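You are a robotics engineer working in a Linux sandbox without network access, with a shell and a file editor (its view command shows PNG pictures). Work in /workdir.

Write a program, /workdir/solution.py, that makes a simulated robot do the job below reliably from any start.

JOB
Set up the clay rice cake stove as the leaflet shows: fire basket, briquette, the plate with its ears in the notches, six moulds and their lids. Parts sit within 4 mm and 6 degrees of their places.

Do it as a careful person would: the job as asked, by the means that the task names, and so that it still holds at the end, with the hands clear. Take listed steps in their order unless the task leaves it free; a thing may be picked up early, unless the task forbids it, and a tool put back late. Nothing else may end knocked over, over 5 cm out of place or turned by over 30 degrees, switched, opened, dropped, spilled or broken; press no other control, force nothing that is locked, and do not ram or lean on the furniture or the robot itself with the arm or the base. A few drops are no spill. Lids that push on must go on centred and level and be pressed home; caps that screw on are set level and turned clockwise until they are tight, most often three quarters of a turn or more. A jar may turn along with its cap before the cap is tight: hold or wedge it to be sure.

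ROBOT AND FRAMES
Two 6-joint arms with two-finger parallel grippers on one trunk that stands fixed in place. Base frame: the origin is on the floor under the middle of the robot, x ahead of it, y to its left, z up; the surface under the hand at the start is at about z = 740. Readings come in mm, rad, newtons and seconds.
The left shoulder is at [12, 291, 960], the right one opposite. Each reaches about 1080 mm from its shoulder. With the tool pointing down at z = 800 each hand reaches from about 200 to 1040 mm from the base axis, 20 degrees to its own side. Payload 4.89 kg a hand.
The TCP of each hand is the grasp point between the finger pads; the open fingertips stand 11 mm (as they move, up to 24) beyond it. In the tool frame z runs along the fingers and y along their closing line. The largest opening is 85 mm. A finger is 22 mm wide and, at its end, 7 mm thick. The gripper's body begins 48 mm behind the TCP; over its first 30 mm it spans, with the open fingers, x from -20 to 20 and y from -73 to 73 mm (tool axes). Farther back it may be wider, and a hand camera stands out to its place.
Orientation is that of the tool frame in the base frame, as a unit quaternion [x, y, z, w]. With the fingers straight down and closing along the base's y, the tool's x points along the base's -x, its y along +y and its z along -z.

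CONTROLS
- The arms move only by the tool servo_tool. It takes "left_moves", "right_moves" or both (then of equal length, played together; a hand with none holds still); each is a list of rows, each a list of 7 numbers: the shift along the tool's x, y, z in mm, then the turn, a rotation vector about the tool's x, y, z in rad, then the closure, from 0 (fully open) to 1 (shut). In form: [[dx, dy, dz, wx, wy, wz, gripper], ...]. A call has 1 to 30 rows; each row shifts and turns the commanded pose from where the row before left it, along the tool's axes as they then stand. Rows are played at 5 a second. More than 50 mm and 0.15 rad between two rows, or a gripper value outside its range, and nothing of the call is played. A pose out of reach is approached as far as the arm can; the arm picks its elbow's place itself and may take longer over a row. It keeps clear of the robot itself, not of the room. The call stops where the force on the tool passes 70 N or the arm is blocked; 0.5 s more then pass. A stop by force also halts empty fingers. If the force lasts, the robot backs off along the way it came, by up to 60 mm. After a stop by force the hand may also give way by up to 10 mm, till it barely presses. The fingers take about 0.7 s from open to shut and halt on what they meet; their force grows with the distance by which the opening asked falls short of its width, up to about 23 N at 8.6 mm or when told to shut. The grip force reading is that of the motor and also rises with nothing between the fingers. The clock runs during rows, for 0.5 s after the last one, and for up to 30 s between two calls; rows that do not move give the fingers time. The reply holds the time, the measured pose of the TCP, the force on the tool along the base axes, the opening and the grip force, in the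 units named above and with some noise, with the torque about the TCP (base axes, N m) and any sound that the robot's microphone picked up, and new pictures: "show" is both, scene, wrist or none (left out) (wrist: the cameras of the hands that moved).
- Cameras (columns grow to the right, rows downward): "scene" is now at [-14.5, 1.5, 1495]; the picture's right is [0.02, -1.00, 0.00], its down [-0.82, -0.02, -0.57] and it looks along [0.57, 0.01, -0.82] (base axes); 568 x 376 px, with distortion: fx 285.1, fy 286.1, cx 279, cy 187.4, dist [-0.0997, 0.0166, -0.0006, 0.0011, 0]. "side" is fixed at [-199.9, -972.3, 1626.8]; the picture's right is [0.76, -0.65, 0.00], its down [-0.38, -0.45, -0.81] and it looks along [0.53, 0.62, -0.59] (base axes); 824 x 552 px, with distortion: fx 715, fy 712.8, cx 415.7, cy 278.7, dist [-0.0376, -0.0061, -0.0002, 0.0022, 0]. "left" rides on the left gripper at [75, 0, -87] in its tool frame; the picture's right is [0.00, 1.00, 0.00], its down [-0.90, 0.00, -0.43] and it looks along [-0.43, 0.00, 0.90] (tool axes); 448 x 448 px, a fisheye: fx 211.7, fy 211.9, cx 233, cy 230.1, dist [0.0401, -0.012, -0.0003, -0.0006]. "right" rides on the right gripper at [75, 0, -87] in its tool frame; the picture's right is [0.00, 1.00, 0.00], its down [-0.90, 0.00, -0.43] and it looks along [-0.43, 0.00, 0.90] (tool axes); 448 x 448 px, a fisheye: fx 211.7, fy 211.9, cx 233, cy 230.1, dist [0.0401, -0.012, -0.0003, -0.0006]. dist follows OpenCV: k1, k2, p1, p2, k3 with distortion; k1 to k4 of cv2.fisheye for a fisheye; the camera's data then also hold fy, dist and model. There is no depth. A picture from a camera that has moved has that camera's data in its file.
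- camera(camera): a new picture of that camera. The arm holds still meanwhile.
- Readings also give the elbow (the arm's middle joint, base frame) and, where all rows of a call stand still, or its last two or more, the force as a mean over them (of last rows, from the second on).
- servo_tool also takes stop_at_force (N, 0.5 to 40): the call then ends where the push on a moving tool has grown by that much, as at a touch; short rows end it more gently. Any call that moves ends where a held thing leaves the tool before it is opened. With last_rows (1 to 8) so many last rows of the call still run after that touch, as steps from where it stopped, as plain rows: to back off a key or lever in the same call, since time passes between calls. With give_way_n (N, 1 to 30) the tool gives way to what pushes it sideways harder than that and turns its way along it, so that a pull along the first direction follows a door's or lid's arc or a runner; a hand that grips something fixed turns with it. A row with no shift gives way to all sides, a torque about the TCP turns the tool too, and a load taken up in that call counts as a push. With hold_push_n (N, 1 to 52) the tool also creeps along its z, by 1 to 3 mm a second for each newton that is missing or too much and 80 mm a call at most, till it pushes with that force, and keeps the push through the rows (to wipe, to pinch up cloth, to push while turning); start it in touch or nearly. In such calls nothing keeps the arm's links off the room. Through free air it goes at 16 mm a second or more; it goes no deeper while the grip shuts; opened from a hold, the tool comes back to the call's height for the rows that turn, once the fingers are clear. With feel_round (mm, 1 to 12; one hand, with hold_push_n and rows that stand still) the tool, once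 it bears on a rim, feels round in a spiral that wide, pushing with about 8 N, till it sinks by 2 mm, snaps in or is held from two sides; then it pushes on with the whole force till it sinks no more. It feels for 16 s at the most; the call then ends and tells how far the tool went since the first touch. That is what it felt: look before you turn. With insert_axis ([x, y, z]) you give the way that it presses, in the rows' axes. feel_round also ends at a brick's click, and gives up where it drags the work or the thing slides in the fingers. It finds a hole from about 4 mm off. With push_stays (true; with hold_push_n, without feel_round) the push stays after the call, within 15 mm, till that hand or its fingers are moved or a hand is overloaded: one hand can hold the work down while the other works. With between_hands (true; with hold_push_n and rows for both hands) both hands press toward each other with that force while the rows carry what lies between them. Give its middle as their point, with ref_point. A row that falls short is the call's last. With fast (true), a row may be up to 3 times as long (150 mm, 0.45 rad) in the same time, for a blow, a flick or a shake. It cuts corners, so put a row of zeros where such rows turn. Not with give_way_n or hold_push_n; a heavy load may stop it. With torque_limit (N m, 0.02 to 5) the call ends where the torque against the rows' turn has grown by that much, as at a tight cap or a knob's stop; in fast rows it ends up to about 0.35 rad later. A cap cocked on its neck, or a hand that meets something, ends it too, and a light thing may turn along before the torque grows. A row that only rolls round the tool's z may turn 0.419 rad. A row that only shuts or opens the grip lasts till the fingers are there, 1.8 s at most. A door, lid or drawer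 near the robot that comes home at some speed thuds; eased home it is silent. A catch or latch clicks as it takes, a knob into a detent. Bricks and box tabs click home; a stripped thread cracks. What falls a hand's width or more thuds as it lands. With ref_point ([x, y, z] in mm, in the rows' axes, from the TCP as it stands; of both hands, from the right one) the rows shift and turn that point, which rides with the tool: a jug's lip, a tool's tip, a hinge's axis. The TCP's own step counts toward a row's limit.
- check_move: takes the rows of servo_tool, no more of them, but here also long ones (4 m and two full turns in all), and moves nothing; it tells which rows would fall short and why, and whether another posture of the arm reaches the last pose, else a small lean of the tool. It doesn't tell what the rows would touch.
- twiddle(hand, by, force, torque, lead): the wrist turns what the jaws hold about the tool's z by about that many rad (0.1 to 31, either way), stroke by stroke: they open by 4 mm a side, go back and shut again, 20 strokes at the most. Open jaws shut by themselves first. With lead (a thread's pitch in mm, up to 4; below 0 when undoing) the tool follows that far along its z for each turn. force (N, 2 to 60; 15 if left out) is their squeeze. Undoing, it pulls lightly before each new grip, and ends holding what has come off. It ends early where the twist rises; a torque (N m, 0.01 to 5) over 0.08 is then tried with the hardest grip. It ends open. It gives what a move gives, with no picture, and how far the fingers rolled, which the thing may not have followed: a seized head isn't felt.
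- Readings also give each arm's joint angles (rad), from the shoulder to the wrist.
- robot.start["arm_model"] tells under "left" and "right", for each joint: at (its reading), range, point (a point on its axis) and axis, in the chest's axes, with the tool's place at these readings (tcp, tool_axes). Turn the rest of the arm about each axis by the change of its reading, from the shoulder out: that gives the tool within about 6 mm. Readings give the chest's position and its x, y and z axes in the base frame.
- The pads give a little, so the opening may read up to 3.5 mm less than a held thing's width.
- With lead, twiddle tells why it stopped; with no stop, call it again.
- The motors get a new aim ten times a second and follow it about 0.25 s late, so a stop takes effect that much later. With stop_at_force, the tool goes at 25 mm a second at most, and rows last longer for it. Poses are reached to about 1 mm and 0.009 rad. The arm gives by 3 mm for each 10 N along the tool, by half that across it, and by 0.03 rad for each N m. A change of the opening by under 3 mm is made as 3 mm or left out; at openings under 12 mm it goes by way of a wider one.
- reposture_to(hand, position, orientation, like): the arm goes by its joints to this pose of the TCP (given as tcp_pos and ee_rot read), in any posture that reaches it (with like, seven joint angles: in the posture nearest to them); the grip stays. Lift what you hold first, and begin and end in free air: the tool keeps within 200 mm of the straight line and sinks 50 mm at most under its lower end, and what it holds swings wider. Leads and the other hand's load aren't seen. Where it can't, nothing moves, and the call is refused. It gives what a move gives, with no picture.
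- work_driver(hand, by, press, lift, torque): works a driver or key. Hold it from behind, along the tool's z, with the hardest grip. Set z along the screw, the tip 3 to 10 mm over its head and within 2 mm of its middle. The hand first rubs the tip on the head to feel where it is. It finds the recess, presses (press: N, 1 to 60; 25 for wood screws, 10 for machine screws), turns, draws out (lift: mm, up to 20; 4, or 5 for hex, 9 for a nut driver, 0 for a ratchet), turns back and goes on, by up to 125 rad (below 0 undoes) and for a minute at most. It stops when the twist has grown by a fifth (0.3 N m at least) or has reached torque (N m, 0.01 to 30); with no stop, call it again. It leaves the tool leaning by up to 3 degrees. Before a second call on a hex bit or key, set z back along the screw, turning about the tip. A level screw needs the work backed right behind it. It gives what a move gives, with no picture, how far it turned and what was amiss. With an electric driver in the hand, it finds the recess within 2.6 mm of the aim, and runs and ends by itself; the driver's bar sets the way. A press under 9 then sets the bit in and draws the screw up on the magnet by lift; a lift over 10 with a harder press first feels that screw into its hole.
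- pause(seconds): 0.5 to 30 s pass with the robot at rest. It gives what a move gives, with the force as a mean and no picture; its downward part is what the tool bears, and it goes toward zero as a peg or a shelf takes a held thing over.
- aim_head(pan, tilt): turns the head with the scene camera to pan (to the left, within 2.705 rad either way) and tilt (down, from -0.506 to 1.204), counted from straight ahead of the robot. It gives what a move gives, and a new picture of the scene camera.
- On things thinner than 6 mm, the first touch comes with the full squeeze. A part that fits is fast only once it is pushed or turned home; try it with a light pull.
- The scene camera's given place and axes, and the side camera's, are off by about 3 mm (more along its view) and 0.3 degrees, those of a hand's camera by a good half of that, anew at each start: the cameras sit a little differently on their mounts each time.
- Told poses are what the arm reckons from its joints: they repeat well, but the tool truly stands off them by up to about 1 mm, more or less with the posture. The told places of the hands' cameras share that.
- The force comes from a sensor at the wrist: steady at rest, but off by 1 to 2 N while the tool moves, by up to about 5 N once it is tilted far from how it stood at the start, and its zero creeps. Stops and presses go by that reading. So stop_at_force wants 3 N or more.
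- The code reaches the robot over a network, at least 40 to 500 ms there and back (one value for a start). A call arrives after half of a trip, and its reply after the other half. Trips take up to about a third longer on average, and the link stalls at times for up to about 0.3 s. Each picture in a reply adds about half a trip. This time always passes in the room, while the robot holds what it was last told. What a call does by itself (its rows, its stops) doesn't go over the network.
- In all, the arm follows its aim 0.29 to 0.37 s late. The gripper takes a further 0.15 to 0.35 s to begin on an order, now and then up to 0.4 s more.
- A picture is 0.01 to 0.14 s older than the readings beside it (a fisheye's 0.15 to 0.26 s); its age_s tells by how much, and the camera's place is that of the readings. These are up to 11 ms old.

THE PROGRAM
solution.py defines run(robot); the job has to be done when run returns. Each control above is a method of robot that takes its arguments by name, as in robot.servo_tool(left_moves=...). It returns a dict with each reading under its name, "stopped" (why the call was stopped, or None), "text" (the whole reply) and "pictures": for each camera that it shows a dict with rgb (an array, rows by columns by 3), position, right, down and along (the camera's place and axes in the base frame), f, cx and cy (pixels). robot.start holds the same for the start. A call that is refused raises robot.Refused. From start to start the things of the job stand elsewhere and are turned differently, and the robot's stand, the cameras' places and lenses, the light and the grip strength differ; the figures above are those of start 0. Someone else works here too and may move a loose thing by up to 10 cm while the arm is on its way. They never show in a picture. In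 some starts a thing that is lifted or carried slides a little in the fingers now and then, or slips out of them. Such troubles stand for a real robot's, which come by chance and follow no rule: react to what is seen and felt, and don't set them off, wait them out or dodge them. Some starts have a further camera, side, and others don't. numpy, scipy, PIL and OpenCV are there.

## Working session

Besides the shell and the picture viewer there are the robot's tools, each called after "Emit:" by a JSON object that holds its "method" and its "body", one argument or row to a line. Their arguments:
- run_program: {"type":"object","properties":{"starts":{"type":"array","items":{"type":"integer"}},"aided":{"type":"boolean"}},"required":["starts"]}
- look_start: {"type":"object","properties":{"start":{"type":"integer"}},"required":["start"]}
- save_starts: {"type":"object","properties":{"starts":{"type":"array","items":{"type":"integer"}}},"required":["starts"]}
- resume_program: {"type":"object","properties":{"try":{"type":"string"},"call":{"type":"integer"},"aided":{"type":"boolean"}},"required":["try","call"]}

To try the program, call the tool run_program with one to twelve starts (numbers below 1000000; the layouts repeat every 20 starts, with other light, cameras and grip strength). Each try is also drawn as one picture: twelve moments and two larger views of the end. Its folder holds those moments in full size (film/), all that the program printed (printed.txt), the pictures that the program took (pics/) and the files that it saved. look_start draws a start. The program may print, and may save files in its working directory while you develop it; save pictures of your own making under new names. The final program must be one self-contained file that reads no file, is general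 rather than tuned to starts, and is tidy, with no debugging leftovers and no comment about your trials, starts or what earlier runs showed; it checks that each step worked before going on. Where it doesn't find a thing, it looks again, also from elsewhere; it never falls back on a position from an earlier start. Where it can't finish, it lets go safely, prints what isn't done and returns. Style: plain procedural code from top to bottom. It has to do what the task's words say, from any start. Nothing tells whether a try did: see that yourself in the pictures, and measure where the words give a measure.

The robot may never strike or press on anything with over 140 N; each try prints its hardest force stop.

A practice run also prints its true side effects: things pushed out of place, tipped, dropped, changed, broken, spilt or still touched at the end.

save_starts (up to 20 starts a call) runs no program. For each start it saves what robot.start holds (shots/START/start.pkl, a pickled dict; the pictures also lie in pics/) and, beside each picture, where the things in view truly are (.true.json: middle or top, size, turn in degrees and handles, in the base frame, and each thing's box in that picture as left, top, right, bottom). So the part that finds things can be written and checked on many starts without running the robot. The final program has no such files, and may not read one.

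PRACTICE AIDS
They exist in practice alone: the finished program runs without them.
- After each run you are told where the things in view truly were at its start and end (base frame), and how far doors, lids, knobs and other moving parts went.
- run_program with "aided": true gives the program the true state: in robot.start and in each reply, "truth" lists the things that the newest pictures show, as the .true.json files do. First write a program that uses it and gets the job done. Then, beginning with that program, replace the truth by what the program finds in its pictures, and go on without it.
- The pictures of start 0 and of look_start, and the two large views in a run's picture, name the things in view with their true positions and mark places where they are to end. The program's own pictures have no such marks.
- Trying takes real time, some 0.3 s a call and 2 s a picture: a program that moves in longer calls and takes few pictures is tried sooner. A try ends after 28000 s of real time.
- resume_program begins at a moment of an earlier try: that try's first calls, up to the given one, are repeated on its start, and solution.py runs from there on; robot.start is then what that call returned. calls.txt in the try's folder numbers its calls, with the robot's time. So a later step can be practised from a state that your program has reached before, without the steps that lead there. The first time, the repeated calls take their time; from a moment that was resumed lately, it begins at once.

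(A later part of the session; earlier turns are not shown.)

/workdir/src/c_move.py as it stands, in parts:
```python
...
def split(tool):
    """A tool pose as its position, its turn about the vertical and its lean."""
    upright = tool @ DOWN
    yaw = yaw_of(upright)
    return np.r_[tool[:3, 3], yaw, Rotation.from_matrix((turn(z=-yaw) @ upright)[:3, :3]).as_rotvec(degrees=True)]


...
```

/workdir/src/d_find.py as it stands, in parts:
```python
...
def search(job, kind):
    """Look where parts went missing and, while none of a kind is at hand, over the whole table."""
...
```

Emit:
{"method": "run_program", "body": {
  "starts": [37,38,39,40,42,43],
  "aided": true
}}

```text
start 37: the program ran to its end; ended at 195 s after 83 calls; force stops 0; side effects: none; picture: runs/014_start37/film.png
truly, at the start (base frame, mm): fire basket middle [375.0, 201.0, 757.0], turned -79.0 degrees; charcoal briquette middle [351.0, -36.0, 762.0], turned 1.0 degrees; mould plate middle [593.0, 358.0, 765.0], turned -92.0 degrees; clay mould middle [675.0, -166.0, 755.0], turned 91.0 degrees; clay lid middle [436.0, -341.0, 757.0], turned -86.0 degrees; clay mould middle [834.0, -335.0, 755.0], turned 122.0 degrees; clay lid middle [431.0, -220.0, 757.0], turned -83.0 degrees; clay mould middle [696.0, -302.0, 755.0], turned -84.0 degrees; clay lid middle [551.0, -414.0, 757.0], turned 41.0 degrees; clay mould middle [370.0, 67.0, 755.0], turned -154.0 degrees; clay lid middle [585.0, -203.0, 757.0], turned -90.0 degrees; clay mould middle [456.0, -133.0, 755.0], turned -99.0 degrees; clay lid middle [353.0, -136.0, 757.0], turned 81.0 degrees; clay mould middle [454.0, -436.0, 755.0], turned 108.0 degrees; clay lid middle [350.0, -343.0, 757.0], turned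 140.0 degrees; clay brazier middle [557.0, 40.0, 799.0], turned -90.0 degrees
truly, at the end (base frame, mm): fire basket middle [342.0, 217.0, 757.0], turned -175.0 degrees; charcoal briquette middle [351.0, -36.0, 762.0], turned 1.0 degrees; mould plate middle [593.0, 358.0, 765.0], turned -92.0 degrees; clay mould middle [675.0, -166.0, 755.0], turned 91.0 degrees; clay lid middle [436.0, -341.0, 757.0], turned -86.0 degrees; clay mould middle [834.0, -335.0, 755.0], turned 122.0 degrees; clay lid middle [431.0, -220.0, 757.0], turned -83.0 degrees; clay mould middle [696.0, -302.0, 755.0], turned -84.0 degrees; clay lid middle [551.0, -414.0, 757.0], turned 41.0 degrees; clay mould middle [370.0, 67.0, 755.0], turned -154.0 degrees; clay lid middle [585.0, -203.0, 757.0], turned -90.0 degrees; clay mould middle [456.0, -133.0, 755.0], turned -99.0 degrees; clay lid middle [353.0, -136.0, 757.0], turned 81.0 degrees; clay mould middle [454.0, -436.0, 755.0], turned 108.0 degrees; clay lid middle [350.0, -343.0, 757.0], turned 140.0 degrees; bottom bearing middle [397.0, -630.0, 751.0], turned -90.0 degrees
The basket has slipped out of the hand; looking for it.
Stopping: no loose basket is to be seen
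Not in place: 1 x basket, 1 x briquette, 1 x plate, 6 x mould, 6 x lid

start 38: the program ran to its end; ended at 1948 s after 1009 calls; force stops 0; side effects: none; picture: runs/014_start38/film.png
truly, at the start (base frame, mm): fire basket middle [406.0, 424.0, 757.0], turned 29.0 degrees; charcoal briquette middle [414.0, 168.0, 762.0], turned -128.0 degrees; mould plate middle [624.0, 503.0, 765.0], turned 178.0 degrees; clay mould middle [631.0, -362.0, 755.0], turned -164.0 degrees; clay lid middle [487.0, -60.0, 757.0], turned -101.0 degrees; clay mould middle [705.0, -42.0, 755.0], turned -26.0 degrees; clay lid middle [579.0, -50.0, 757.0], turned -3.0 degrees; clay mould middle [800.0, -272.0, 755.0], turned -165.0 degrees; clay lid middle [595.0, -168.0, 757.0], turned -126.0 degrees; clay mould middle [408.0, -79.0, 755.0], turned 91.0 degrees; clay lid middle [364.0, 74.0, 757.0], turned 175.0 degrees; clay mould middle [692.0, -182.0, 755.0], turned 60.0 degrees; clay lid middle [376.0, -227.0, 757.0], turned -95.0 degrees; clay mould middle [477.0, -284.0, 755.0], turned -136.0 degrees; clay lid middle [470.0, -165.0, 757.0], turned 174.0 degrees; clay brazier middle [607.0, 140.0, 799.0], turned -90.0 degrees
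truly, at the end (base frame, mm): fire basket middle [607.0, 139.0, 801.0], turned 30.0 degrees; charcoal briquette middle [607.0, 140.0, 810.0], turned -52.0 degrees; mould plate middle [607.0, 141.0, 868.0], turned 90.0 degrees; clay mould middle [624.0, 45.0, 869.0], turned 175.0 degrees; clay lid middle [487.0, -60.0, 757.0], turned -101.0 degrees; clay mould middle [572.0, 203.0, 851.0], turned 179.0 degrees; clay lid middle [579.0, -50.0, 757.0], turned -3.0 degrees; clay mould middle [572.0, 78.0, 851.0], turned 141.0 degrees; clay lid middle [595.0, -168.0, 757.0], turned -126.0 degrees; clay mould middle [644.0, 204.0, 851.0], turned 97.0 degrees; clay lid middle [364.0, 74.0, 757.0], turned 175.0 degrees; clay mould middle [536.0, 141.0, 851.0], turned -168.0 degrees; clay lid middle [376.0, -227.0, 757.0], turned -95.0 degrees; clay mould middle [680.0, 141.0, 851.0], turned -148.0 degrees; clay lid middle [470.0, -165.0, 757.0], turned 174.0 degrees; bottom bearing middle [447.0, -530.0, 751.0], turned -90.0 degrees
The briquette has slipped out of the hand; looking for it.
The mould has slipped out of the hand; looking for it.
The mould has slipped out of the hand; looking for it.
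The mould has slipped out of the hand; looking for it.
The mould has slipped out of the hand; looking for it.
The mould has slipped out of the hand; looking for it.
The mould has slipped out of the hand; looking for it.
The mould has slipped out of the hand; looking for it.
Stopping: no loose mould is to be seen
Not in place: 1 x mould, 6 x lid

start 39: the program ran to its end; ended at 741 s after 394 calls; force stops 0; side effects: none; picture: runs/014_start39/film.png
truly, at the start (base frame, mm): fire basket middle [272.0, 266.0, 757.0], turned -90.0 degrees; charcoal briquette middle [274.0, 136.0, 762.0], turned -137.0 degrees; mould plate middle [402.0, 447.0, 765.0], turned 179.0 degrees; clay mould middle [553.0, -81.0, 755.0], turned -90.0 degrees; clay lid middle [350.0, -79.0, 757.0], turned -91.0 degrees; clay mould middle [497.0, -265.0, 755.0], turned 171.0 degrees; clay lid middle [311.0, -187.0, 757.0], turned -77.0 degrees; clay mould middle [685.0, -339.0, 755.0], turned 93.0 degrees; clay lid middle [368.0, -373.0, 757.0], turned -140.0 degrees; clay mould middle [563.0, -177.0, 755.0], turned 83.0 degrees; clay lid middle [452.0, -106.0, 757.0], turned 125.0 degrees; clay mould middle [452.0, -190.0, 755.0], turned -90.0 degrees; clay lid middle [358.0, -278.0, 757.0], turned -7.0 degrees; clay mould middle [567.0, -413.0, 755.0], turned 109.0 degrees; clay lid middle [255.0, -87.0, 757.0], turned 133.0 degrees; clay brazier middle [457.0, 90.0, 799.0], turned -90.0 degrees
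truly, at the end (base frame, mm): fire basket middle [457.0, 87.0, 801.0], turned -45.0 degrees; mould plate middle [456.0, 89.0, 868.0], turned -91.0 degrees; clay mould middle [491.0, 25.0, 851.0], turned -176.0 degrees; clay lid middle [494.0, 152.0, 877.0], turned -90.0 degrees; clay mould middle [384.0, 92.0, 851.0], turned -175.0 degrees; clay lid middle [385.0, 91.0, 877.0], turned -63.0 degrees; clay mould middle [528.0, 89.0, 851.0], turned 61.0 degrees; clay lid middle [492.0, 26.0, 877.0], turned -140.0 degrees; clay mould middle [495.0, 152.0, 851.0], turned 114.0 degrees; clay lid middle [421.0, 152.0, 877.0], turned 35.0 degrees; clay mould middle [421.0, 151.0, 851.0], turned -91.0 degrees; clay lid middle [422.0, 27.0, 877.0], turned -7.0 degrees; clay mould middle [420.0, 27.0, 851.0], turned 148.0 degrees; clay lid middle [529.0, 89.0, 877.0], turned 152.0 degrees; plain roller middle [509.0, -650.0, 770.0], turned 180.0 degrees; drive roller middle [429.0, -663.0, 770.0], turned 180.0 degrees
The briquette has slipped out of the hand; looking for it.
The plate has slipped out of the hand; looking for it.
The mould has slipped out of the hand; looking for it.
The mould has slipped out of the hand; looking for it.
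The lid has slipped out of the hand; looking for it.
The lid has slipped out of the hand; looking for it.
The lid has slipped out of the hand; looking for it.
The stove is set up.

start 40: the program ran to its end; ended at 1227 s after 581 calls; force stops 0; side effects: bc cup4 was dropped, not set down; bc lid4 was dropped, not set down; bc cup5 was dropped, not set down; bc lid5 was dropped, not set down; picture: runs/014_start40/film.png
truly, at the start (base frame, mm): fire basket middle [378.0, 242.0, 757.0], turned -103.0 degrees; charcoal briquette middle [383.0, 62.0, 762.0], turned 4.0 degrees; mould plate middle [577.0, 322.0, 765.0], turned -89.0 degrees; clay mould middle [673.0, -140.0, 755.0], turned -42.0 degrees; clay lid middle [463.0, -154.0, 757.0], turned -112.0 degrees; clay mould middle [650.0, -242.0, 755.0], turned -85.0 degrees; clay lid middle [592.0, -335.0, 757.0], turned 75.0 degrees; clay mould middle [698.0, -401.0, 755.0], turned 21.0 degrees; clay lid middle [518.0, -420.0, 757.0], turned 179.0 degrees; clay mould middle [569.0, -150.0, 755.0], turned -78.0 degrees; clay lid middle [347.0, -42.0, 757.0], turned 73.0 degrees; clay mould middle [573.0, -229.0, 755.0], turned -90.0 degrees; clay lid middle [412.0, -270.0, 757.0], turned 94.0 degrees; clay mould middle [433.0, -407.0, 755.0], turned 29.0 degrees; clay lid middle [362.0, -182.0, 757.0], turned 177.0 degrees; clay brazier middle [557.0, 40.0, 799.0], turned -90.0 degrees
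truly, at the end (base frame, mm): fire basket middle [582.0, 49.0, 801.0], turned -105.0 degrees; charcoal briquette middle [582.0, 49.0, 810.0], turned -12.0 degrees; mould plate middle [581.0, 48.0, 868.0], turned -91.0 degrees; clay mould middle [546.0, 111.0, 851.0], turned -73.0 degrees; clay lid middle [548.0, 111.0, 877.0], turned -89.0 degrees; clay mould middle [655.0, 49.0, 851.0], turned -102.0 degrees; clay lid middle [545.0, -13.0, 877.0], turned 74.0 degrees; clay mould middle [545.0, -13.0, 851.0], turned 101.0 degrees; clay lid middle [621.0, -59.0, 757.0], turned -151.0 degrees; clay mould middle [618.0, 111.0, 851.0], turned -108.0 degrees; clay lid middle [619.0, 110.0, 877.0], turned 55.0 degrees; clay mould middle [617.0, -14.0, 851.0], turned -124.0 degrees; clay lid middle [656.0, 47.0, 877.0], turned 29.0 degrees; clay mould middle [509.0, 50.0, 851.0], turned -105.0 degrees; clay lid middle [511.0, 49.0, 877.0], turned 140.0 degrees; bottom bearing middle [397.0, -630.0, 751.0], turned -90.0 degrees
The plate has slipped out of the hand; looking for it.
The mould has slipped out of the hand; looking for it.
The mould has slipped out of the hand; looking for it.
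The mould has slipped out of the hand; looking for it.
The mould has slipped out of the hand; looking for it.
The lid has slipped out of the hand; looking for it.
The lid has slipped out of the hand; looking for it.
The lid has slipped out of the hand; looking for it.
The lid has slipped out of the hand; looking for it.
Stopping: no loose lid is to be seen
Not in place: 1 x lid

start 42: the program ran to its end; ended at 403 s after 162 calls; force stops 0; side effects: none; picture: runs/014_start42/film.png
truly, at the start (base frame, mm): fire basket middle [405.0, 89.0, 757.0], turned -96.0 degrees; charcoal briquette middle [480.0, 246.0, 762.0], turned 143.0 degrees; mould plate middle [687.0, 340.0, 765.0], turned -3.0 degrees; clay mould middle [682.0, -236.0, 755.0], turned -100.0 degrees; clay lid middle [495.0, -191.0, 757.0], turned -123.0 degrees; clay mould middle [793.0, -287.0, 755.0], turned 84.0 degrees; clay lid middle [593.0, -357.0, 757.0], turned 106.0 degrees; clay mould middle [500.0, -486.0, 755.0], turned -16.0 degrees; clay lid middle [503.0, -342.0, 757.0], turned -69.0 degrees; clay mould middle [599.0, -480.0, 755.0], turned 166.0 degrees; clay lid middle [406.0, -54.0, 757.0], turned -72.0 degrees; clay mould middle [710.0, -319.0, 755.0], turned 79.0 degrees; clay lid middle [383.0, -412.0, 757.0], turned -176.0 degrees; clay mould middle [595.0, -231.0, 755.0], turned -152.0 degrees; clay lid middle [397.0, -250.0, 757.0], turned -96.0 degrees; clay brazier middle [607.0, -10.0, 799.0], turned -90.0 degrees
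truly, at the end (base frame, mm): fire basket middle [606.0, -7.0, 801.0], turned 176.0 degrees; charcoal briquette middle [610.0, 3.0, 817.0], turned 179.0 degrees; mould plate middle [687.0, 340.0, 765.0], turned -3.0 degrees; clay mould middle [682.0, -236.0, 755.0], turned -100.0 degrees; clay lid middle [495.0, -191.0, 757.0], turned -123.0 degrees; clay mould middle [793.0, -287.0, 755.0], turned 84.0 degrees; clay lid middle [593.0, -357.0, 757.0], turned 106.0 degrees; clay mould middle [500.0, -486.0, 755.0], turned -16.0 degrees; clay lid middle [503.0, -342.0, 757.0], turned -69.0 degrees; clay mould middle [599.0, -480.0, 755.0], turned 166.0 degrees; clay lid middle [406.0, -54.0, 757.0], turned -72.0 degrees; clay mould middle [710.0, -319.0, 755.0], turned 79.0 degrees; clay lid middle [383.0, -412.0, 757.0], turned -176.0 degrees; clay mould middle [595.0, -231.0, 755.0], turned -152.0 degrees; clay lid middle [397.0, -250.0, 757.0], turned -96.0 degrees; bottom bearing middle [447.0, -680.0, 751.0], turned -90.0 degrees
The basket has slipped out of the hand; looking for it.
The briquette has slipped out of the hand; looking for it.
Stopping: the briquette lies where neither hand can take it
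Not in place: 1 x briquette, 1 x plate, 6 x mould, 6 x lid

start 43: the program ran to its end; ended at 936 s after 501 calls; force stops 0; side effects: bc lid4 was dropped, not set down; bc cup4 was dropped, not set down; bc coal was dropped, not set down; bc lid0 was dropped, not set down; bc plate was dropped, not set down; picture: runs/014_start43/film.png
truly, at the start (base frame, mm): fire basket middle [402.0, 213.0, 757.0], turned 9.0 degrees; charcoal briquette middle [403.0, -97.0, 762.0], turned -148.0 degrees; mould plate middle [626.0, 293.0, 765.0], turned -6.0 degrees; clay mould middle [727.0, -203.0, 755.0], turned -88.0 degrees; clay lid middle [529.0, -216.0, 757.0], turned -107.0 degrees; clay mould middle [826.0, -306.0, 755.0], turned -4.0 degrees; clay lid middle [491.0, -476.0, 757.0], turned 96.0 degrees; clay mould middle [692.0, -380.0, 755.0], turned -90.0 degrees; clay lid middle [681.0, -484.0, 757.0], turned -35.0 degrees; clay mould middle [635.0, -245.0, 755.0], turned -39.0 degrees; clay lid middle [406.0, -194.0, 757.0], turned 50.0 degrees; clay mould middle [778.0, -434.0, 755.0], turned -160.0 degrees; clay lid middle [494.0, -376.0, 757.0], turned 117.0 degrees; clay mould middle [595.0, -332.0, 755.0], turned -81.0 degrees; clay lid middle [421.0, -279.0, 757.0], turned -93.0 degrees; clay brazier middle [607.0, -10.0, 799.0], turned -90.0 degrees
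truly, at the end (base frame, mm): fire basket middle [607.0, -10.0, 801.0], turned 8.0 degrees; charcoal briquette middle [605.0, -10.0, 810.0], turned -171.0 degrees; mould plate middle [607.0, -9.0, 868.0], turned -90.0 degrees; clay mould middle [644.0, 54.0, 851.0], turned -29.0 degrees; clay lid middle [644.0, 53.0, 877.0], turned -60.0 degrees; clay mould middle [535.0, -9.0, 851.0], turned 10.0 degrees; clay lid middle [571.0, -73.0, 877.0], turned 105.0 degrees; clay mould middle [572.0, -73.0, 851.0], turned -180.0 degrees; clay lid middle [643.0, -73.0, 877.0], turned -21.0 degrees; clay mould middle [571.0, 52.0, 851.0], turned -99.0 degrees; clay lid middle [572.0, 54.0, 877.0], turned 49.0 degrees; clay mould middle [643.0, -73.0, 851.0], turned 59.0 degrees; clay lid middle [680.0, -10.0, 877.0], turned -64.0 degrees; clay mould middle [680.0, -9.0, 851.0], turned -96.0 degrees; clay lid middle [535.0, -10.0, 877.0], turned -80.0 degrees; bottom bearing middle [447.0, -680.0, 751.0], turned -90.0 degrees
The briquette has slipped out of the hand; looking for it.
The plate has slipped out of the hand; looking for it.
The mould has slipped out of the hand; looking for it.
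The lid has slipped out of the hand; looking for it.
The lid has slipped out of the hand; looking for it.
The lid has slipped out of the hand; looking for it.
The lid has slipped out of the hand; looking for it.
The lid has slipped out of the hand; looking for it.
The stove is set up.
```

```bash
cd /workdir && python3 dev/logsum.py 014_start37 014_start42 | cut -c1-230 | grep -v "lying.*q 0\.[01]" | head -70
```

```text
== 014_start37 65  194.5 
     43.9 survey Counter({'lid': 6, 'mould': 6, 'brazier': 1, 'briquette': 1, 'basket': 1, 'plate': 1}) err [0.4 0.1 0.5] tilt 0/0 yaw -0.3
     76.1 NOTE drop ('basket', 0) f 0.61 lean 20 [467.4 168.9 932.1]
     76.1   load False
     84.9 INSPECT [449.8 122.  933. ] missing ['basket'] farther []
    153.7 INSPECT [337.4 225.1 750. ] missing ['basket'] farther []
    175.2 INSPECT [ 817.4 -124.9  790. ] missing ['basket'] farther [array([997.4, 140.1, 790. ]), array([982.4, -24.9, 750. ]), array([997.4, 140.1, 790. ]), array([982.4, -24.9, 750. ])]
    184.3 INSPECT [ 897.4 -119.9  790. ] missing ['basket'] farther [array([997.4, 180.1, 780. ]), array([997.4, 180.1, 780. ])]
== 014_start42 159  402.4 
     49.8 survey Counter({'lid': 6, 'mould': 6, 'brazier': 1, 'basket': 1, 'briquette': 1, 'plate': 1}) err [-0.  -0.8 -0.3] tilt 0/0 yaw -0.3
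     83.7 NOTE drop ('basket', 0) f 0.89 lean 0 [584.8  53.1 920.6]
     83.7   load False
     92.0   seat ('basket', 0) False [0.28, 0.35] target err [11.  -8.8 -4.3] tilt 0/9
     92.0   lying basket [572.7 -13.8 840. ] [595.6 -14.9 816.6] q 0.27 err [-10.9  -2.3  19.7] tilt 61/9 cpu 3.6
     92.0   lying basket [572.7 -13.8 840. ] [595.6 -14.9 816.6] q 0.27 err [-10.9  -2.3  19.7] tilt 61/9 cpu 3.5
     92.0 INSPECT [572.7   6.2 919.3] missing ['basket'] farther []
    174.8   seat ('basket', 0) False [0.39, 0.51] target err [11.  -8.8 -4.3] tilt 0/9
    174.8   lying basket [597.   19.2 830. ] [590.7   0.7 798.4] q 0.36 err [1.7 3.9 8.8] tilt 25/9 cpu 3.4
    174.8 INSPECT [602.   -5.8 800. ] missing [] farther []
    228.6 take False [480.  245.3 740. ] cpu 0.4
    253.4 NOTE drop ('briquette', 0) f 0.99 lean 0 [598.3   9.7 918.5]
    253.4   load False
    261.1   seat ('briquette', 0) False [0.27, 0.45] target err [ 0.8  2.9 -7.3] tilt 0/90
    261.1   lying briquette [606.8 -11.3 813.7] [618.2  -0.7 823.5] q 0.42 err [-6.9  2.6  7.6] tilt 87/90 cpu 3.5
    261.1 INSPECT [599.    8.7 914.9] missing [] farther [array([819. , 128.7, 770. ]), array([819. ,  28.7, 770. ])]
    261.1 PLAN ('briquette', 0) left [618.2  -0.7 823.5] tilt 87 (array([ 586. ,  -18.8,  835.5, -150.7,    0. ,   37.2,   -0. ]), 80, np.False_) cpu 1.7
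    290.7 take False [617.5  -0.4 822.7] cpu 0.4
    306.4   seat ('briquette', 0) False [0.42, 0.43] target err [ 1.8 -7.1 -7.3] tilt 0/90
    306.4   lying briquette [606.8 -11.3 813.7] [590.8 -11.5 824.4] q 0.49 err [5.7 2.  7.4] tilt 90/90 cpu 3.4
    306.4 INSPECT [617.5  -0.4 822.7] missing [] farther [array([822.5,  34.6, 770. ]), array([822.5, 124.6, 770. ])]
    306.4 PLAN ('briquette', 0) left [590.8 -11.5 824.4] tilt 90 (array([622.3,   3.5, 840.6,  25.5,   0. ,  19.9,  -0. ]), 80, np.False_) cpu 1.5
    327.7 take False [591.  -10.9 823.9] cpu 0.3
    336.2   seat ('briquette', 0) False [0.45, 0.46] target err [ 2.8 -6.1 -7.3] tilt 0/90
    336.2   lying briquette [606.8 -11.3 813.7] [595.1  -2.8 803.2] q 0.52 err [2.4 3.3 5. ] tilt 31/90 cpu 3.3
    336.2 INSPECT [591.  -10.9 823.9] missing [] farther [array([771. ,  34.1, 840. ]), array([821. , 129.1, 770. ]), array([821. ,  24.1, 770. ])]
    336.2 PLAN ('briquette', 0) left [595.1  -2.8 803.2] tilt 31 (array([608.5,  -3.8, 841. ,  17.6,   7.7,  -9.7,  -0. ]), 80, np.False_) cpu 2.0
    355.7 take False [594.9  -3.6 803.7] cpu 0.3
    363.8   seat ('briquette', 0) False [0.47, 0.48] target err [  2.8 -10.1  -7.3] tilt 0/90
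    363.8   lying briquette [606.8 -11.3 813.7] [621.1   4.7 806.4] q 0.48 err [1.2 3.2 4.4] tilt 47/90 cpu 3.6
    363.8 INSPECT [594.9  -3.6 803.7] missing [] farther [array([769.9,  31.4, 840. ]), array([819.9, 126.4, 770. ]), array([819.9,  26.4, 770. ])]
    363.8 PLAN ('briquette', 0) left [621.1   4.7 806.4] tilt 47 (array([596.4,  -0.9, 838.7,  -3. ,  11.1, -15.8,   0. ]), 80, np.False_) cpu 1.6
    382.9 take False [621.    4.5 805.6] cpu 0.3
    390.6   seat ('briquette', 0) False [0.38, 0.41] target err [ -3.2 -14.1  -7.3] tilt 0/90
    390.6   lying briquette [606.8 -11.3 813.7] [619.9  -2.7 796.3] q 0.49 err [  1.7 -22.6  -9.3] tilt 59/90 cpu 3.6
    390.6 INSPECT [621.    4.5 805.6] missing [] farther [array([821. ,  29.5, 770. ]), array([821. , 124.5, 770. ])]
    390.6 PLAN ('briquette', 0) left [619.9  -2.7 796.3] tilt 59 None cpu 0.9
    402.4 PLAN ('briquette', 0) right [619.9  -2.7 796.3] tilt 59 None cpu 0.9
    402.4 PLAN ('briquette', 0) left [619.9  -2.7 796.3] tilt 59 None cpu 0.9
    402.4 PLAN ('briquette', 0) right [619.9  -2.7 796.3] tilt 59 None cpu 0.9
    402.4 PLAN ('briquette', 0) right [619.9  -2.7 796.3] tilt 59 None cpu 0.9
    402.4 PLAN ('briquette', 0) left [619.9  -2.7 796.3] tilt 59 None cpu 0.9
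    402.4 PLAN ('briquette', 0) left [619.9  -2.7 796.3] tilt 59 None cpu 0.9
    402.4 PLAN ('briquette', 0) right [619.9  -2.7 796.3] tilt 59 None cpu 0.9
    402.4 PLAN ('briquette', 0) left [619.9  -2.7 796.3] tilt 59 None cpu 0.9
    402.4 PLAN ('briquette', 0) right [619.9  -2.7 796.3] tilt 59 None cpu 0.9
    402.4 PLAN ('briquette', 0) right [619.9  -2.7 796.3] tilt 59 None cpu 0.9
    402.4 PLAN ('briquette', 0) left [619.9  -2.7 796.3] tilt 59 None cpu 0.9
('basket', 'gap') 1 [0.8 0.8 0.8 0.8 0.8]
('basket', 'load sup') 4 [0.56 0.58 0.67 0.67 0.67]
('basket', 'seat off') 1 [0.3 0.3 0.3 0.3 0.3]
('basket', 'seat sup') 1 [0.74 0.74 0.74 0.74 0.74]
('basket', 'stove sup') 1 [0.82 0.82 0.82 0.82 0.82]
('briquette', 'load sup') 1 [0.84 0.84 0.84 0.84 0.84]
```

```bash
cd /workdir && python3 dev/logsum.py 014_start38 | cut -c1-200 | grep -v "lying.*q 0\.[01]" | sed 's/farther.*//' | head -130
```

```text
== 014_start38 1053 1948.1 
     42.5 survey Counter({'lid': 6, 'mould': 6, 'brazier': 1, 'briquette': 1, 'plate': 1, 'basket': 1}) err [ 0.1 -0.9  0.7] tilt 0/0 yaw -0.1
     75.1 LET GO
     81.3   lying basket [429.8 363.6 760. ] [426.3 362.  740.6] q 0.74 err [ 0.5 -1.3  0.6] tilt 1/0 cpu 2.3
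     81.3 INSPECT [424.8 363.6 742.5] missing [] 
     93.4 take False [426.3 362.  740. ] cpu 0.4
    100.1   lying basket [481.3 317.  750. ] [472.6 322.5 741. ] q 0.69 err [ 0.9 -1.8  1. ] tilt 1/0 cpu 2.6
    100.1 INSPECT [426.3 362.  740. ] missing [] 
    153.0 NOTE drop ('briquette', 0) f 0.97 lean -20 [587.3 142.4 928.9]
    153.0   load False
    159.6   seat ('briquette', 0) False [0.34, 0.36] target err [-7.9 -4.9  0.7] tilt 0/0
    159.6   lying briquette [606.8 138.8 814.7] [599.  145.1 803.1] q 0.56 err [-6.1  4.  12.5] tilt 28/0 cpu 3.5
    159.6 INSPECT [602.7 149.3 928.3] missing [] 
    159.6 PLAN ('briquette', 0) left [599.  145.1 803.1] tilt 28 (array([612.3, 147.2, 841.8,  29.7,   7. ,  -2.8,  -0. ]), 80, np.False_) cpu 2.1
    191.2 LET GO
    200.1   lying briquette [408.4 374.4 760. ] [408.  374.9 739.4] q 0.85 err [ 0.3 -1.1 -0.6] tilt 1/0 cpu 2.4
    200.1 INSPECT [398.4 364.4 759.1] missing [] 
  slide plate  249.9  [-1.  -0.1  3.6  0.1  0.1]
    313.1 NOTE drop ('mould', 2) f 0.79 lean 0 [604.3 154.7 948.3]
    313.1   load False
    324.9   seat ('mould', 2) False [0.15, 0.16] target err [ 26.   19.5 -17.3] tilt 0/0
    324.9   seat ('mould', 4) False [0.19, 0.21] target err [-36.5 -63.6   0.7] tilt 0/0
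    324.9   seat ('mould', 1) False [0.14, 0.15] target err [ 61.9 -43.1 -17.3] tilt 0/0
    324.9   seat ('mould', 5) False [0.15, 0.19] target err [ -46.6 -105.3  -17.3] tilt 0/0
    324.9   seat ('mould', 0) False [0.2, 0.21] target err [  25.6 -105.5  -17.3] tilt 0/0
    324.9 INSPECT [604.4 154.  950.6] missing ['mould'] 
    349.4 INSPECT [774.4 139.  850. ] missing ['mould'] 
    358.7 INSPECT [949.4 439.  770. ] missing ['mould'] 
  slide mould  384.4  [  5.3   0.9  -0.3 -14.9  -1.7]
  slide mould  398.3  [1.7 0.2 5.1 2.4 1.3]
    406.1 LET GO
    414.9   lying mould [ 745.2 -136.6  750. ] [ 744.6 -135.8  739.6] q 0.57 err [-0.  -0.1 -0.5] tilt 2/0 cpu 3.1
    414.9 INSPECT [ 745.2 -136.6  740.2] missing ['mould'] 
    430.9 INSPECT [810.2  48.4 770. ] missing ['mould'] 
    439.2 INSPECT [1045.2   53.4  770. ] missing ['mould'] 
    508.8 LET GO
    517.4   lying mould [ 744.9 -137.6  750. ] [ 744.1 -137.4  739.9] q 0.56 err [ 0.5 -0.5 -0.1] tilt 2/0 cpu 3.1
    517.4 INSPECT [ 744.9 -137.6  740.5] missing ['mould'] 
    533.4 INSPECT [809.9  52.4 770. ] missing ['mould'] 
    541.5 INSPECT [1044.9   52.4  770. ] missing ['mould'] 
    610.6 LET GO
    619.3   lying mould [ 744.7 -137.5  750. ] [ 744.1 -136.1  739.4] q 0.57 err [ 0.4 -0.4 -0.6] tilt 2/0 cpu 3.0
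    619.3 INSPECT [ 744.7 -137.5  740.6] missing ['mould'] 
    635.2 INSPECT [809.7  47.5 770. ] missing ['mould'] 
    643.3 INSPECT [1044.7   52.5  770. ] missing ['mould'] 
    710.2 LET GO
    718.9   lying mould [ 745.3 -137.9  750. ] [ 744.3 -138.4  740.3] q 0.55 err [-0.1 -1.   0.3] tilt 3/0 cpu 3.2
    718.9 INSPECT [ 745.3 -137.9  740.5] missing ['mould'] 
    735.1 INSPECT [810.3  52.1 770. ] missing ['mould'] 
    743.2 INSPECT [1040.3   52.1  770. ] missing ['mould'] 
    811.0 LET GO
    819.6   lying mould [ 745.5 -137.9  750. ] [ 744.9 -137.2  739.6] q 0.58 err [ 0.3 -0.5 -0.4] tilt 2/0 cpu 2.2
    819.6 INSPECT [ 745.5 -137.9  740.1] missing ['mould'] 
    834.6 INSPECT [810.5  52.1 770. ] missing ['mould'] 
    842.6 INSPECT [1045.5   52.1  770. ] missing ['mould'] 
    861.9    move left False 16 [ 480.   589.9 1070.     0.     0.    -0.     0. ] top 1071 miss [-5.3 -0.3  0.8  0.3  0.2 -0.5 -0. ] F [0.3, -1.2, -1.0] op 85.2 
    906.1 LET GO
    914.7   lying mould [ 745.2 -138.4  750. ] [ 744.2 -137.3  739.6] q 0.56 err [ 0.6 -0.6 -0.4] tilt 2/0 cpu 2.7
    914.7 INSPECT [ 745.2 -138.4  740.3] missing ['mould'] 
    930.3 INSPECT [810.2  51.6 770. ] missing ['mould'] 
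    938.4 INSPECT [1040.2   51.6  770. ] missing ['mould'] 
   1005.8 LET GO
   1014.5   lying mould [ 744.4 -137.5  750. ] [ 743.4 -136.9  739.5] q 0.57 err [-0.  -0.2 -0.5] tilt 2/0 cpu 2.7
   1014.5 INSPECT [ 744.4 -137.5  740.5] missing ['mould'] 
   1030.0 INSPECT [809.4  47.5 770. ] missing ['mould'] 
   1038.2 INSPECT [1044.4   57.5  770. ] missing ['mould'] 
   1107.2 LET GO
   1115.9   lying mould [ 745.3 -137.2  750. ] [ 744.4 -136.2  739.7] q 0.58 err [ 0.7 -0.5 -0.3] tilt 2/0 cpu 2.8
   1115.9 INSPECT [ 745.3 -137.2  740.4] missing ['mould'] 
   1131.7 INSPECT [810.3  47.8 770. ] missing ['mould'] 
   1139.8 INSPECT [1045.3   52.8  770. ] missing ['mould'] 
   1208.2 LET GO
   1217.0   lying mould [ 744.7 -137.2  750. ] [ 744.3 -136.4  739.1] q 0.56 err [ 0.5 -0.7 -0.9] tilt 1/0 cpu 3.0
   1217.0 INSPECT [ 744.7 -137.2  740.3] missing ['mould'] 
   1232.9 INSPECT [809.7  47.8 770. ] missing ['mould'] 
   1241.1 INSPECT [1044.7   57.8  770. ] missing ['mould'] 
   1310.7 LET GO
   1319.3   lying mould [ 744.2 -136.3  750. ] [ 743.6 -135.7  739.2] q 0.58 err [-0.1  0.  -0.8] tilt 2/0 cpu 2.8
   1319.3 INSPECT [ 744.2 -136.3  740.4] missing ['mould'] 
   1330.2    move left False 16 [ 839.   133.6 1046.     0.     0.    -0.     0. ] top 1071 miss [-4.7 -3.5  0.4 -0.1 -0.2 -0.1  0. ] F [-0.2, 0.4, -0.3] op 85.2 
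   1335.0 INSPECT [809.2  48.7 770. ] missing ['mould'] 
   1343.3 INSPECT [1044.2   53.7  770. ] missing ['mould'] 
  slide mould 1383.2  [ 0.8 -0.4  3.7 -0.1  0.2]
   1410.7 LET GO
   1419.3   lying mould [ 745.8 -136.3  750. ] [ 745.2 -135.5  739.5] q 0.58 err [ 0.6  0.1 -0.5] tilt 2/0 cpu 2.8
   1419.3 INSPECT [ 745.8 -136.3  740.4] missing ['mould'] 
   1435.0 INSPECT [810.8  48.7 770. ] missing ['mould'] 
   1443.1 INSPECT [1040.8   53.7  770. ] missing ['mould'] 
  slide mould 1482.4  [ 0.4  0.2  3.1 -0.4  0.4]
   1504.9 LET GO
   1513.5   lying mould [ 744.6 -137.2  750. ] [ 743.8 -137.2  739.6] q 0.56 err [ 0.3 -0.2 -0.4] tilt 2/0 cpu 2.1
   1513.5 INSPECT [ 744.6 -137.2  740.9] missing ['mould'] 
   1528.3 INSPECT [809.6  47.8 770. ] missing ['mould'] 
   1536.3 INSPECT [1044.6   52.8  770. ] missing ['mould'] 
   1568.4    move right False 22 [644.4 203.4 911.6  44.8  -0.5   0.4   0. ] top 930 miss [  70.5 -236.2  -13.9  -31.2    0.6    0.    -0. ] F [-0.3, -0.5, 0.1] op 0.0 stopped in row 8 (right hand): t
   1568.4   load False
   1578.4   lying mould [719.8 -73.4 750. ] [717.2 -71.4 740.5] q 0.57 err [-0.2 -0.7  0.4] tilt 3/0 cpu 2.4
   1578.4 INSPECT [714.8 -33.4 861.1] missing ['mould'] 
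   1593.5 INSPECT [629.8 136.6 760. ] missing [] 
   1622.7 LET GO
   1630.9   lying mould [ 738.  -130.9  750. ] [ 736.9 -130.5  740.1] q 0.55 err [ 0.3 -0.5  0.1] tilt 2/0 cpu 2.4
   1630.9 INSPECT [ 738.  -130.9  740.4] missing [] 
   1674.8 NOTE drop ('mould', 1) f 0.17 lean 0 [ 487.7 -265.4  827.8]
   1674.8   load False
   1680.3   lying mould [ 486.6 -265.2  750. ] [ 485.9 -264.5  739.7] q 0.62 err [ 0.1  0.1 -0.3] tilt 2/0 cpu 1.7
   1680.3 INSPECT [ 486.6 -265.2  830.9] missing [] 
   1724.0 NOTE drop ('mould', 5) f 0.22 lean -20 [ 772.5 -228.4  838.1]
   1724.0   load False
   1729.9   lying mould [ 838.8 -301.5  750. ] [ 836.6 -300.9  769.4] q 0.71 err [-0.2 -1.  -0.6] tilt 179/180 cpu 2.1
   1729.9 INSPECT [ 783.8 -231.5  844.8] missing [] 
   1729.9 PLAN ('mould', 5) right [ 836.6 -300.9  769.4] tilt 179 (array([ 825.6, -297.4,  763.1,  -17.5,    0. ,  -41.1,   -0. ]), 76, np.False_) cpu 1.7
   1761.5 LET GO
   1769.5   lying mould [ 769.7 -256.7  750. ] [ 766.1 -253.4  739.8] q 0.65 err [ 0.4 -0.6 -0.2] tilt 1/0 cpu 2.1
   1769.5 INSPECT [ 739.7 -241.7  767.7] missing [] 
   1786.0    move right False 26 [572.7  77.8 910.9 -90.3  -0.3  -0.3   0. ] top 911 miss [ 171.6 -293.6  -84.3   79.8   -0.1    0.3   -0. ] F [-0.2, -0.7, -0.2] op 4.4 stopped in row 5 (right hand): 
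   1786.0   load False
   1791.5   lying mould [ 769.4 -251.7  750. ] [ 764.7 -247.2  740.5] q 0.64 err [ 0.1 -0.6  0.5] tilt 2/0 cpu 2.1
   1791.5 INSPECT [ 744.4 -216.7  790.7] missing [] 
   1832.4    move right False 1 [ 632.4 -362.9  801.6    0.     0.    -0.     0. ] top 802 miss [-0.6 -0.   0.1 -0.2  0.2 -0.2 -0. ] F [-0.3, -0.5, 0.3] op 44.0 stopped in row 4 (right hand): the held
   1832.4   load False
   1832.4 take False [ 632. -363.  740.] cpu 0.3
   1838.7   lying mould [ 631.9 -362.8  750. ] [ 631.  -361.9  739.2] q 0.63 err [ 0.3  0.1 -0.8] tilt 1/0 cpu 1.9
   1838.7 INSPECT [ 631.9 -362.8  765. ] missing [] 
   1861.4 NOTE drop ('mould', 0) f 0.93 lean 20 [642.8  33.6 921.2]
   1861.4   load False
   1867.9   seat ('mould', 0) False [0.12, 0.15] target err [ 19.7  32.  -17.6] tilt 0/0
   1867.9 INSPECT [631.8  38.8 926.9] missing ['mould'] 
   1927.0 INSPECT [1042.5  239.5  760. ] missing ['mould'] 
   1934.7 INSPECT [777.5 139.5 860. ] missing ['mould'] 
   1943.9 INSPECT [857.5 414.5 750. ] missing ['mould'] 
```

```bash
cd /workdir && cat > dev/slips.py <<'EOF'
import sys,re,glob,numpy as np
np.set_printoptions(precision=0,suppress=True,linewidth=200)
n=0
for d in sorted(sum([glob.glob('/workdir/runs/'+a+'*') for a in sys.argv[1:]],[])):
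    try: L=open(d+'/log.txt').read().splitlines()
    except Exception: continue
    for i,l in enumerate(L):
        m=re.search(r"PLAN \('(\w+)', \d\) \w+ \[(.*?)\]",l)
        if m: kind=m.group(1); p0=np.array(m.group(2).split(),float)
        if 'take True' in l: n+=1; t0=float(l[:7])
        m=re.search(r"move \w+ False (\d+) \[(.*?)\].*miss \[(.*?)\].*op ([\d.]+) stopped in row (\d+) \(\w+ hand\): the held",l)
        if m:
            g=np.array(m.group(2).split(),float); at=g+np.array(m.group(3).split(),float)
            print(d[-13:],l[:7],kind,'row',m.group(5),'of',m.group(1),'from pick',np.hypot(*(at-np.r_[p0,0,0,0,0])[:2]).round(),'to goal',np.hypot(*(at-g)[:2]).round(),'z',at[2].round())
print(n,'takes')
EOF
python3 dev/slips.py 010 012 013 014; python3 dev/logsum.py 014_start37 | cut -c1-200 | sed -n 4,14p;  python3 dev/logsum.py 014_start38 | cut -c1-200 | grep -E "^ +(324.9|1867.9)" | grep -v seat; python3 dev/logsum.py 014_start40 | cut -c1-200 | grep -v "lying.*q 0\.[01]" | sed 's/farther.*//' | tail -n +3 | grep -v "seat\|^(" | head -80
```

```text
s/012_start21  518.0  lid row 4 of 1 from pick 1.0 to goal 2.0 z 809.0
s/012_start22  210.5  mould row 7 of 20 from pick 84.0 to goal 270.0 z 865.0
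s/012_start23   92.4  briquette row 4 of 1 from pick 1.0 to goal 0.0 z 808.0
s/012_start23  119.3  briquette row 6 of 14 from pick 33.0 to goal 191.0 z 918.0
s/013_start34  387.2  mould row 4 of 1 from pick 5.0 to goal 1.0 z 802.0
s/014_start38 1568.4  mould row 8 of 22 from pick 108.0 to goal 246.0 z 898.0
s/014_start38 1786.0  mould row 5 of 26 from pick 43.0 to goal 340.0 z 827.0
s/014_start38 1832.4  mould row 4 of 1 from pick 0.0 to goal 1.0 z 802.0
s/014_start40  571.9  mould row 4 of 1 from pick 1.0 to goal 1.0 z 802.0
s/014_start40  629.5  mould row 9 of 22 from pick 139.0 to goal 281.0 z 827.0
s/014_start43  480.0  lid row 7 of 17 from pick 43.0 to goal 229.0 z 920.0
322 takes
     76.1   load False
     84.9   lying basket [349.8 227.  750. ] [352.  216.8 753.1] q 0.06 err [ 3.2  6.6 10.1] tilt 34/180 cpu 2.7
     84.9   lying basket [389.8 172.  790. ] [379.5 194.7 788.3] q 0.01 err [ 36.1 -39.2  31. ] tilt 91/180 cpu 2.9
     84.9   lying basket [349.8 227.  750. ] [352.  216.8 753.1] q 0.06 err [ 3.2  6.6 10.1] tilt 34/180 cpu 2.7
     84.9   lying basket [389.8 172.  790. ] [379.5 194.7 788.3] q 0.01 err [ 36.1 -39.2  31. ] tilt 91/180 cpu 2.8
     84.9 INSPECT [449.8 122.  933. ] missing ['basket'] farther []
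    153.7   lying basket [332.4 215.1 750. ] [347.9 228.4 752.9] q 0.00 err [-2.3 -0.1  5.4] tilt 56/180 cpu 2.8
    153.7   lying basket [297.4 145.1 760. ] [297.  142.4 742. ] q 0.00 err [-42.2 -75.8   1.7] tilt 11/180 cpu 2.5
    153.7   lying basket [332.4 215.1 750. ] [347.9 228.4 752.9] q 0.00 err [-2.3 -0.1  5.4] tilt 56/180 cpu 2.5
    153.7   lying basket [297.4 145.1 760. ] [297.  142.4 742. ] q 0.00 err [-42.2 -75.8   1.7] tilt 11/180 cpu 2.7
    153.7 INSPECT [337.4 225.1 750. ] missing ['basket'] farther []
    324.9   lying mould [624.4 184.  800. ] [621.2 182.4 827.6] q 0.10 err [  2.7  -1.6 -26.6] tilt 8/0 cpu 7.2
    324.9   lying mould [624.4 184.  800. ] [621.2 182.4 827.6] q 0.10 err [  2.7  -1.6 -26.6] tilt 8/0 cpu 7.0
    324.9 INSPECT [604.4 154.  950.6] missing ['mould'] farther [array([774.4, 139. , 850. ]), array([764.4,  74. , 860. ]), array([774.4, 139. , 850. ]), array([764.4,  74. , 860. ])]
   1867.9   lying mould [771.8 118.8 860. ] [782.8 131.7 859.6] q 0.01 err [ 94.  -21.3  10.3] tilt 84/0 cpu 2.9
   1867.9   lying mould [761.8  68.8 860. ] [755.   64.1 872.8] q 0.00 err [ 81.9 -64.1  18. ] tilt 105/0 cpu 2.7
   1867.9   lying mould [631.8  43.8 750. ] [621.4  66.8 757. ] q 0.00 err [ 53.3 -24.8 -99. ] tilt 110/0 cpu 3.9
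   1867.9   lying mould [771.8 118.8 860. ] [782.8 131.7 859.6] q 0.01 err [ 94.  -21.3  10.3] tilt 84/0 cpu 2.9
   1867.9   lying mould [761.8  68.8 860. ] [755.   64.1 872.8] q 0.00 err [ 81.9 -64.1  18. ] tilt 105/0 cpu 2.6
   1867.9   lying mould [631.8  43.8 750. ] [621.4  66.8 757. ] q 0.00 err [ 53.3 -24.8 -99. ] tilt 110/0 cpu 3.9
   1867.9 INSPECT [631.8  38.8 926.9] missing ['mould'] farther []
    138.5 NOTE drop ('plate', 0) f 0.52 lean 0 [566.5 180.9 923. ]
    138.5   load False
    145.9   lying plate [566.9 180.9 919.7] [564.7 216.8 814.8] q 0.75 err [ 0.4  1.  -0.1] tilt 34/34 yaw 0.2 cpu 3.3
    145.9 INSPECT [566.9 180.9 919.7] missing [] 
    145.9 PLAN ('plate', 0) left [564.7 216.8 814.8] tilt 34 (array([565.9, 240.9, 850.6,  43.2, -23.6,  24.4,  -0. ]), 60, np.False_) cpu 8.9
    187.3 LET GO
    195.2   lying plate [686.  377.1 740.4] [685.7 377.5 740.1] q 0.79 err [-0.3  0.4  0.6] tilt 0/0 yaw -0.0 cpu 2.9
    195.2 INSPECT [686.  377.1 740.4] missing [] 
    312.8 NOTE drop ('mould', 1) f 0.44 lean -35 [ 594.4 -133.4  928.8]
    312.8   load False
    325.4   lying mould [ 698.3 -141.8  750. ] [ 700.5 -140.8  769.6] q 0.77 err [-0.4 -0.8 -0.4] tilt 180/180 cpu 3.1
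    325.4 INSPECT [ 613.3 -136.8  939.4] missing [] 
    325.4 PLAN ('mould', 1) right [ 700.5 -140.8  769.6] tilt 180 (array([ 689.8, -145.4,  763.4,   23.4,   -0.3,  -40.3,    0. ]), 76, np.False_) cpu 2.6
    366.0 LET GO
    374.1   lying mould [ 647.8 -549.5  750. ] [ 643.  -545.5  739.5] q 0.66 err [ 0.2 -0.6 -0.5] tilt 1/0 cpu 3.1
    374.1 INSPECT [ 622.8 -539.5  767.1] missing [] 
    437.8 NOTE drop ('mould', 4) f 0.77 lean -20 [471.4 -82.5 921.3]
    437.8   load False
    447.5   lying mould [ 468.8 -170.9  750. ] [ 469.3 -172.1  763.7] q 0.40 err [  21.2 -174.3  -14.3] tilt 179/47 cpu 3.1
    447.5   lying mould [438.8  -5.9 750. ] [458.6   2.9 751.5] q 0.58 err [-0.2 -0.7 -1.2] tilt 47/47 cpu 5.1
    447.5   lying mould [448.8 -25.9 800. ] [458.6   2.9 751.7] q 0.58 err [-0.2 -0.7 -1. ] tilt 47/47 cpu 5.0
    447.5   lying lid [ 468.8 -170.9  750. ] [ 469.1 -172.2  739.7] q 0.83 err [ 0.2 -1.7  0.2] tilt 1/0 cpu 2.4
    447.5 INSPECT [483.8 -80.9 927. ] missing [] 
    447.5 PLAN ('mould', 4) right [458.6   2.9 751.5] tilt 47 (array([433.9,  -0.7, 778.2,   8.2,  -0. , -36.7,  -0. ]), 76, np.False_) cpu 1.4
    477.7    move right False 1 [434.3   0.3 804.    8.4   0.3 -37.1  -0. ] top 804 miss [-4.8 -3.1 -5.8  0.5 -0.6  1.2  0. ] F [-11.4, -5.3, -11.3] op 58.0 
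    484.4    move right False 18 [355.6 260.5 800.3   0.    0.3  10.   -0. ] top 915 miss [ 6.1  2.3  8.  -0.3  0.8 -0.9  0. ] F [0.3, 0.2, -0.1] op 57.6 
  slide mould  484.4  [ 10.1  -0.1   1.6 -22.5   0. ]
    494.1 LET GO
    501.8   lying mould [353.2 259.5 750. ] [352.7 259.4 740. ] q 0.65 err [-0.3 -0.6 -0. ] tilt 0/0 cpu 3.2
    501.8 INSPECT [353.2 259.5 739.7] missing [] 
    523.4   stove False sup 0.13 err [-23.7  -9.3   0.7] tilt 0/0 yaw 1.2
    538.1 LET GO
    546.4 REFIND err [-0.2 -0.6  0. ] tilt 0/0 yaw 0.1
    555.9   lying mould [345.4 238.7 750. ] [345.3 238.  739.5] q 0.66 err [ 0.4 -0.8 -0.5] tilt 1/0 cpu 3.1
    555.9 INSPECT [345.4 238.7 740. ] missing [] 
    571.9    move right False 1 [345.7 239.1 801.6   0.    0.   -0.    0. ] top 802 miss [-0.1 -0.6  0.8 -0.3  0.1  0.1  0. ] F [0.4, 0.3, -0.4] op 46.4 stopped in row 4 (right hand): the held thing l
    571.9   load False
    571.9 take False [345.4 238.6 740. ] cpu 0.3
    580.5   lying mould [345.5 233.6 750. ] [344.1 236.5 739.6] q 0.65 err [ 0.2 -0.5 -0.4] tilt 0/0 cpu 3.1
    580.5 INSPECT [345.5 238.6 765.7] missing [] 
    629.5    move right False 22 [544.5 -13.9 911.5  74.4   0.2  -0.1  -0. ] top 912 miss [ 103.2 -261.2  -84.9  -50.1    0.    -0.2   -0. ] F [0.1, 0.2, -0.4] op 0.0 stopped in row 9 (right hand): th
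    629.5   load False
    641.8   lying mould [ 667.9 -325.5  750. ] [ 665.  -323.8  739.4] q 0.64 err [ 0.2 -0.9 -0.6] tilt 1/0 cpu 3.2
    641.8 INSPECT [ 647.9 -275.5  790.1] missing [] 
    764.1 NOTE drop ('lid', 2) f 0.99 lean 20 [619.5 110.3 965.8]
    764.1   load False
    774.1   lying lid [623.5 109.6 850. ] [611.8 111.6 864.7] q 0.86 err [-1.  -0.7  2.2] tilt 4/13 cpu 5.1
    774.1   lying lid [608.5 109.6 900. ] [611.5 111.7 864.3] q 0.88 err [-0.9 -0.7  1.7] tilt 5/13 cpu 5.7
    774.1 INSPECT [603.5 109.6 964.6] missing [] 
    834.1 NOTE drop ('lid', 4) f 0.67 lean 0 [447.2 -50.3 919.5]
    834.1   load False
    843.5   lying lid [445.8 -50.8 750. ] [445.9 -50.8 739.6] q 0.81 err [ 1.1 -0.9  0.1] tilt 1/0 cpu 2.2
    843.5 INSPECT [445.8 -50.8 914.7] missing [] 
    897.5 NOTE drop ('lid', 1) f 0.57 lean 0 [ 534.2 -111.2  919.2]
    897.5   load False
    906.9   lying lid [ 533.3 -111.1  750. ] [ 533.5 -111.3  740.1] q 0.66 err [ 0.3 -1.2  0.6] tilt 3/0 cpu 3.1
    906.9   lying lid [ 538.3 -111.1  810. ] [ 533.6 -111.2  740.2] q 0.65 err [ 0.2 -1.3  0.7] tilt 4/0 cpu 3.5
    906.9 INSPECT [ 533.3 -111.1  916.4] missing [] 
  slide lid  941.4  [ 1.3 -0.8  2.9  0.4  0.8]
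    961.0 INSPECT [653.7  46.9 860. ] missing [] 
    990.1 LET GO
   1000.0   lying lid [ 633.1 -296.1  750. ] [ 633.5 -296.7  740.1] q 0.67 err [ 0.8 -1.   0.6] tilt 2/0 cpu 2.6
   1000.0 INSPECT [ 633.1 -296.1  739.4] missing [] 
   1051.2 NOTE drop ('lid', 0) f 0.92 lean -20 [608.1 -55.  940.8]
   1051.2   load False
   1062.4 INSPECT [622.8 -52.3 939.4] missing ['lid'] 
   1077.3 INSPECT [922.8 247.7 760. ] missing ['lid'] 
   1088.2 INSPECT [922.8 247.7 760. ] missing ['lid'] 
   1160.0 INSPECT [621.5 -61.3 750. ] missing ['lid'] 
   1178.2 INSPECT [631.5 -76.3 800. ] missing ['lid'] 
   1203.5 INSPECT [741.5  33.7 870. ] missing ['lid'] 
```

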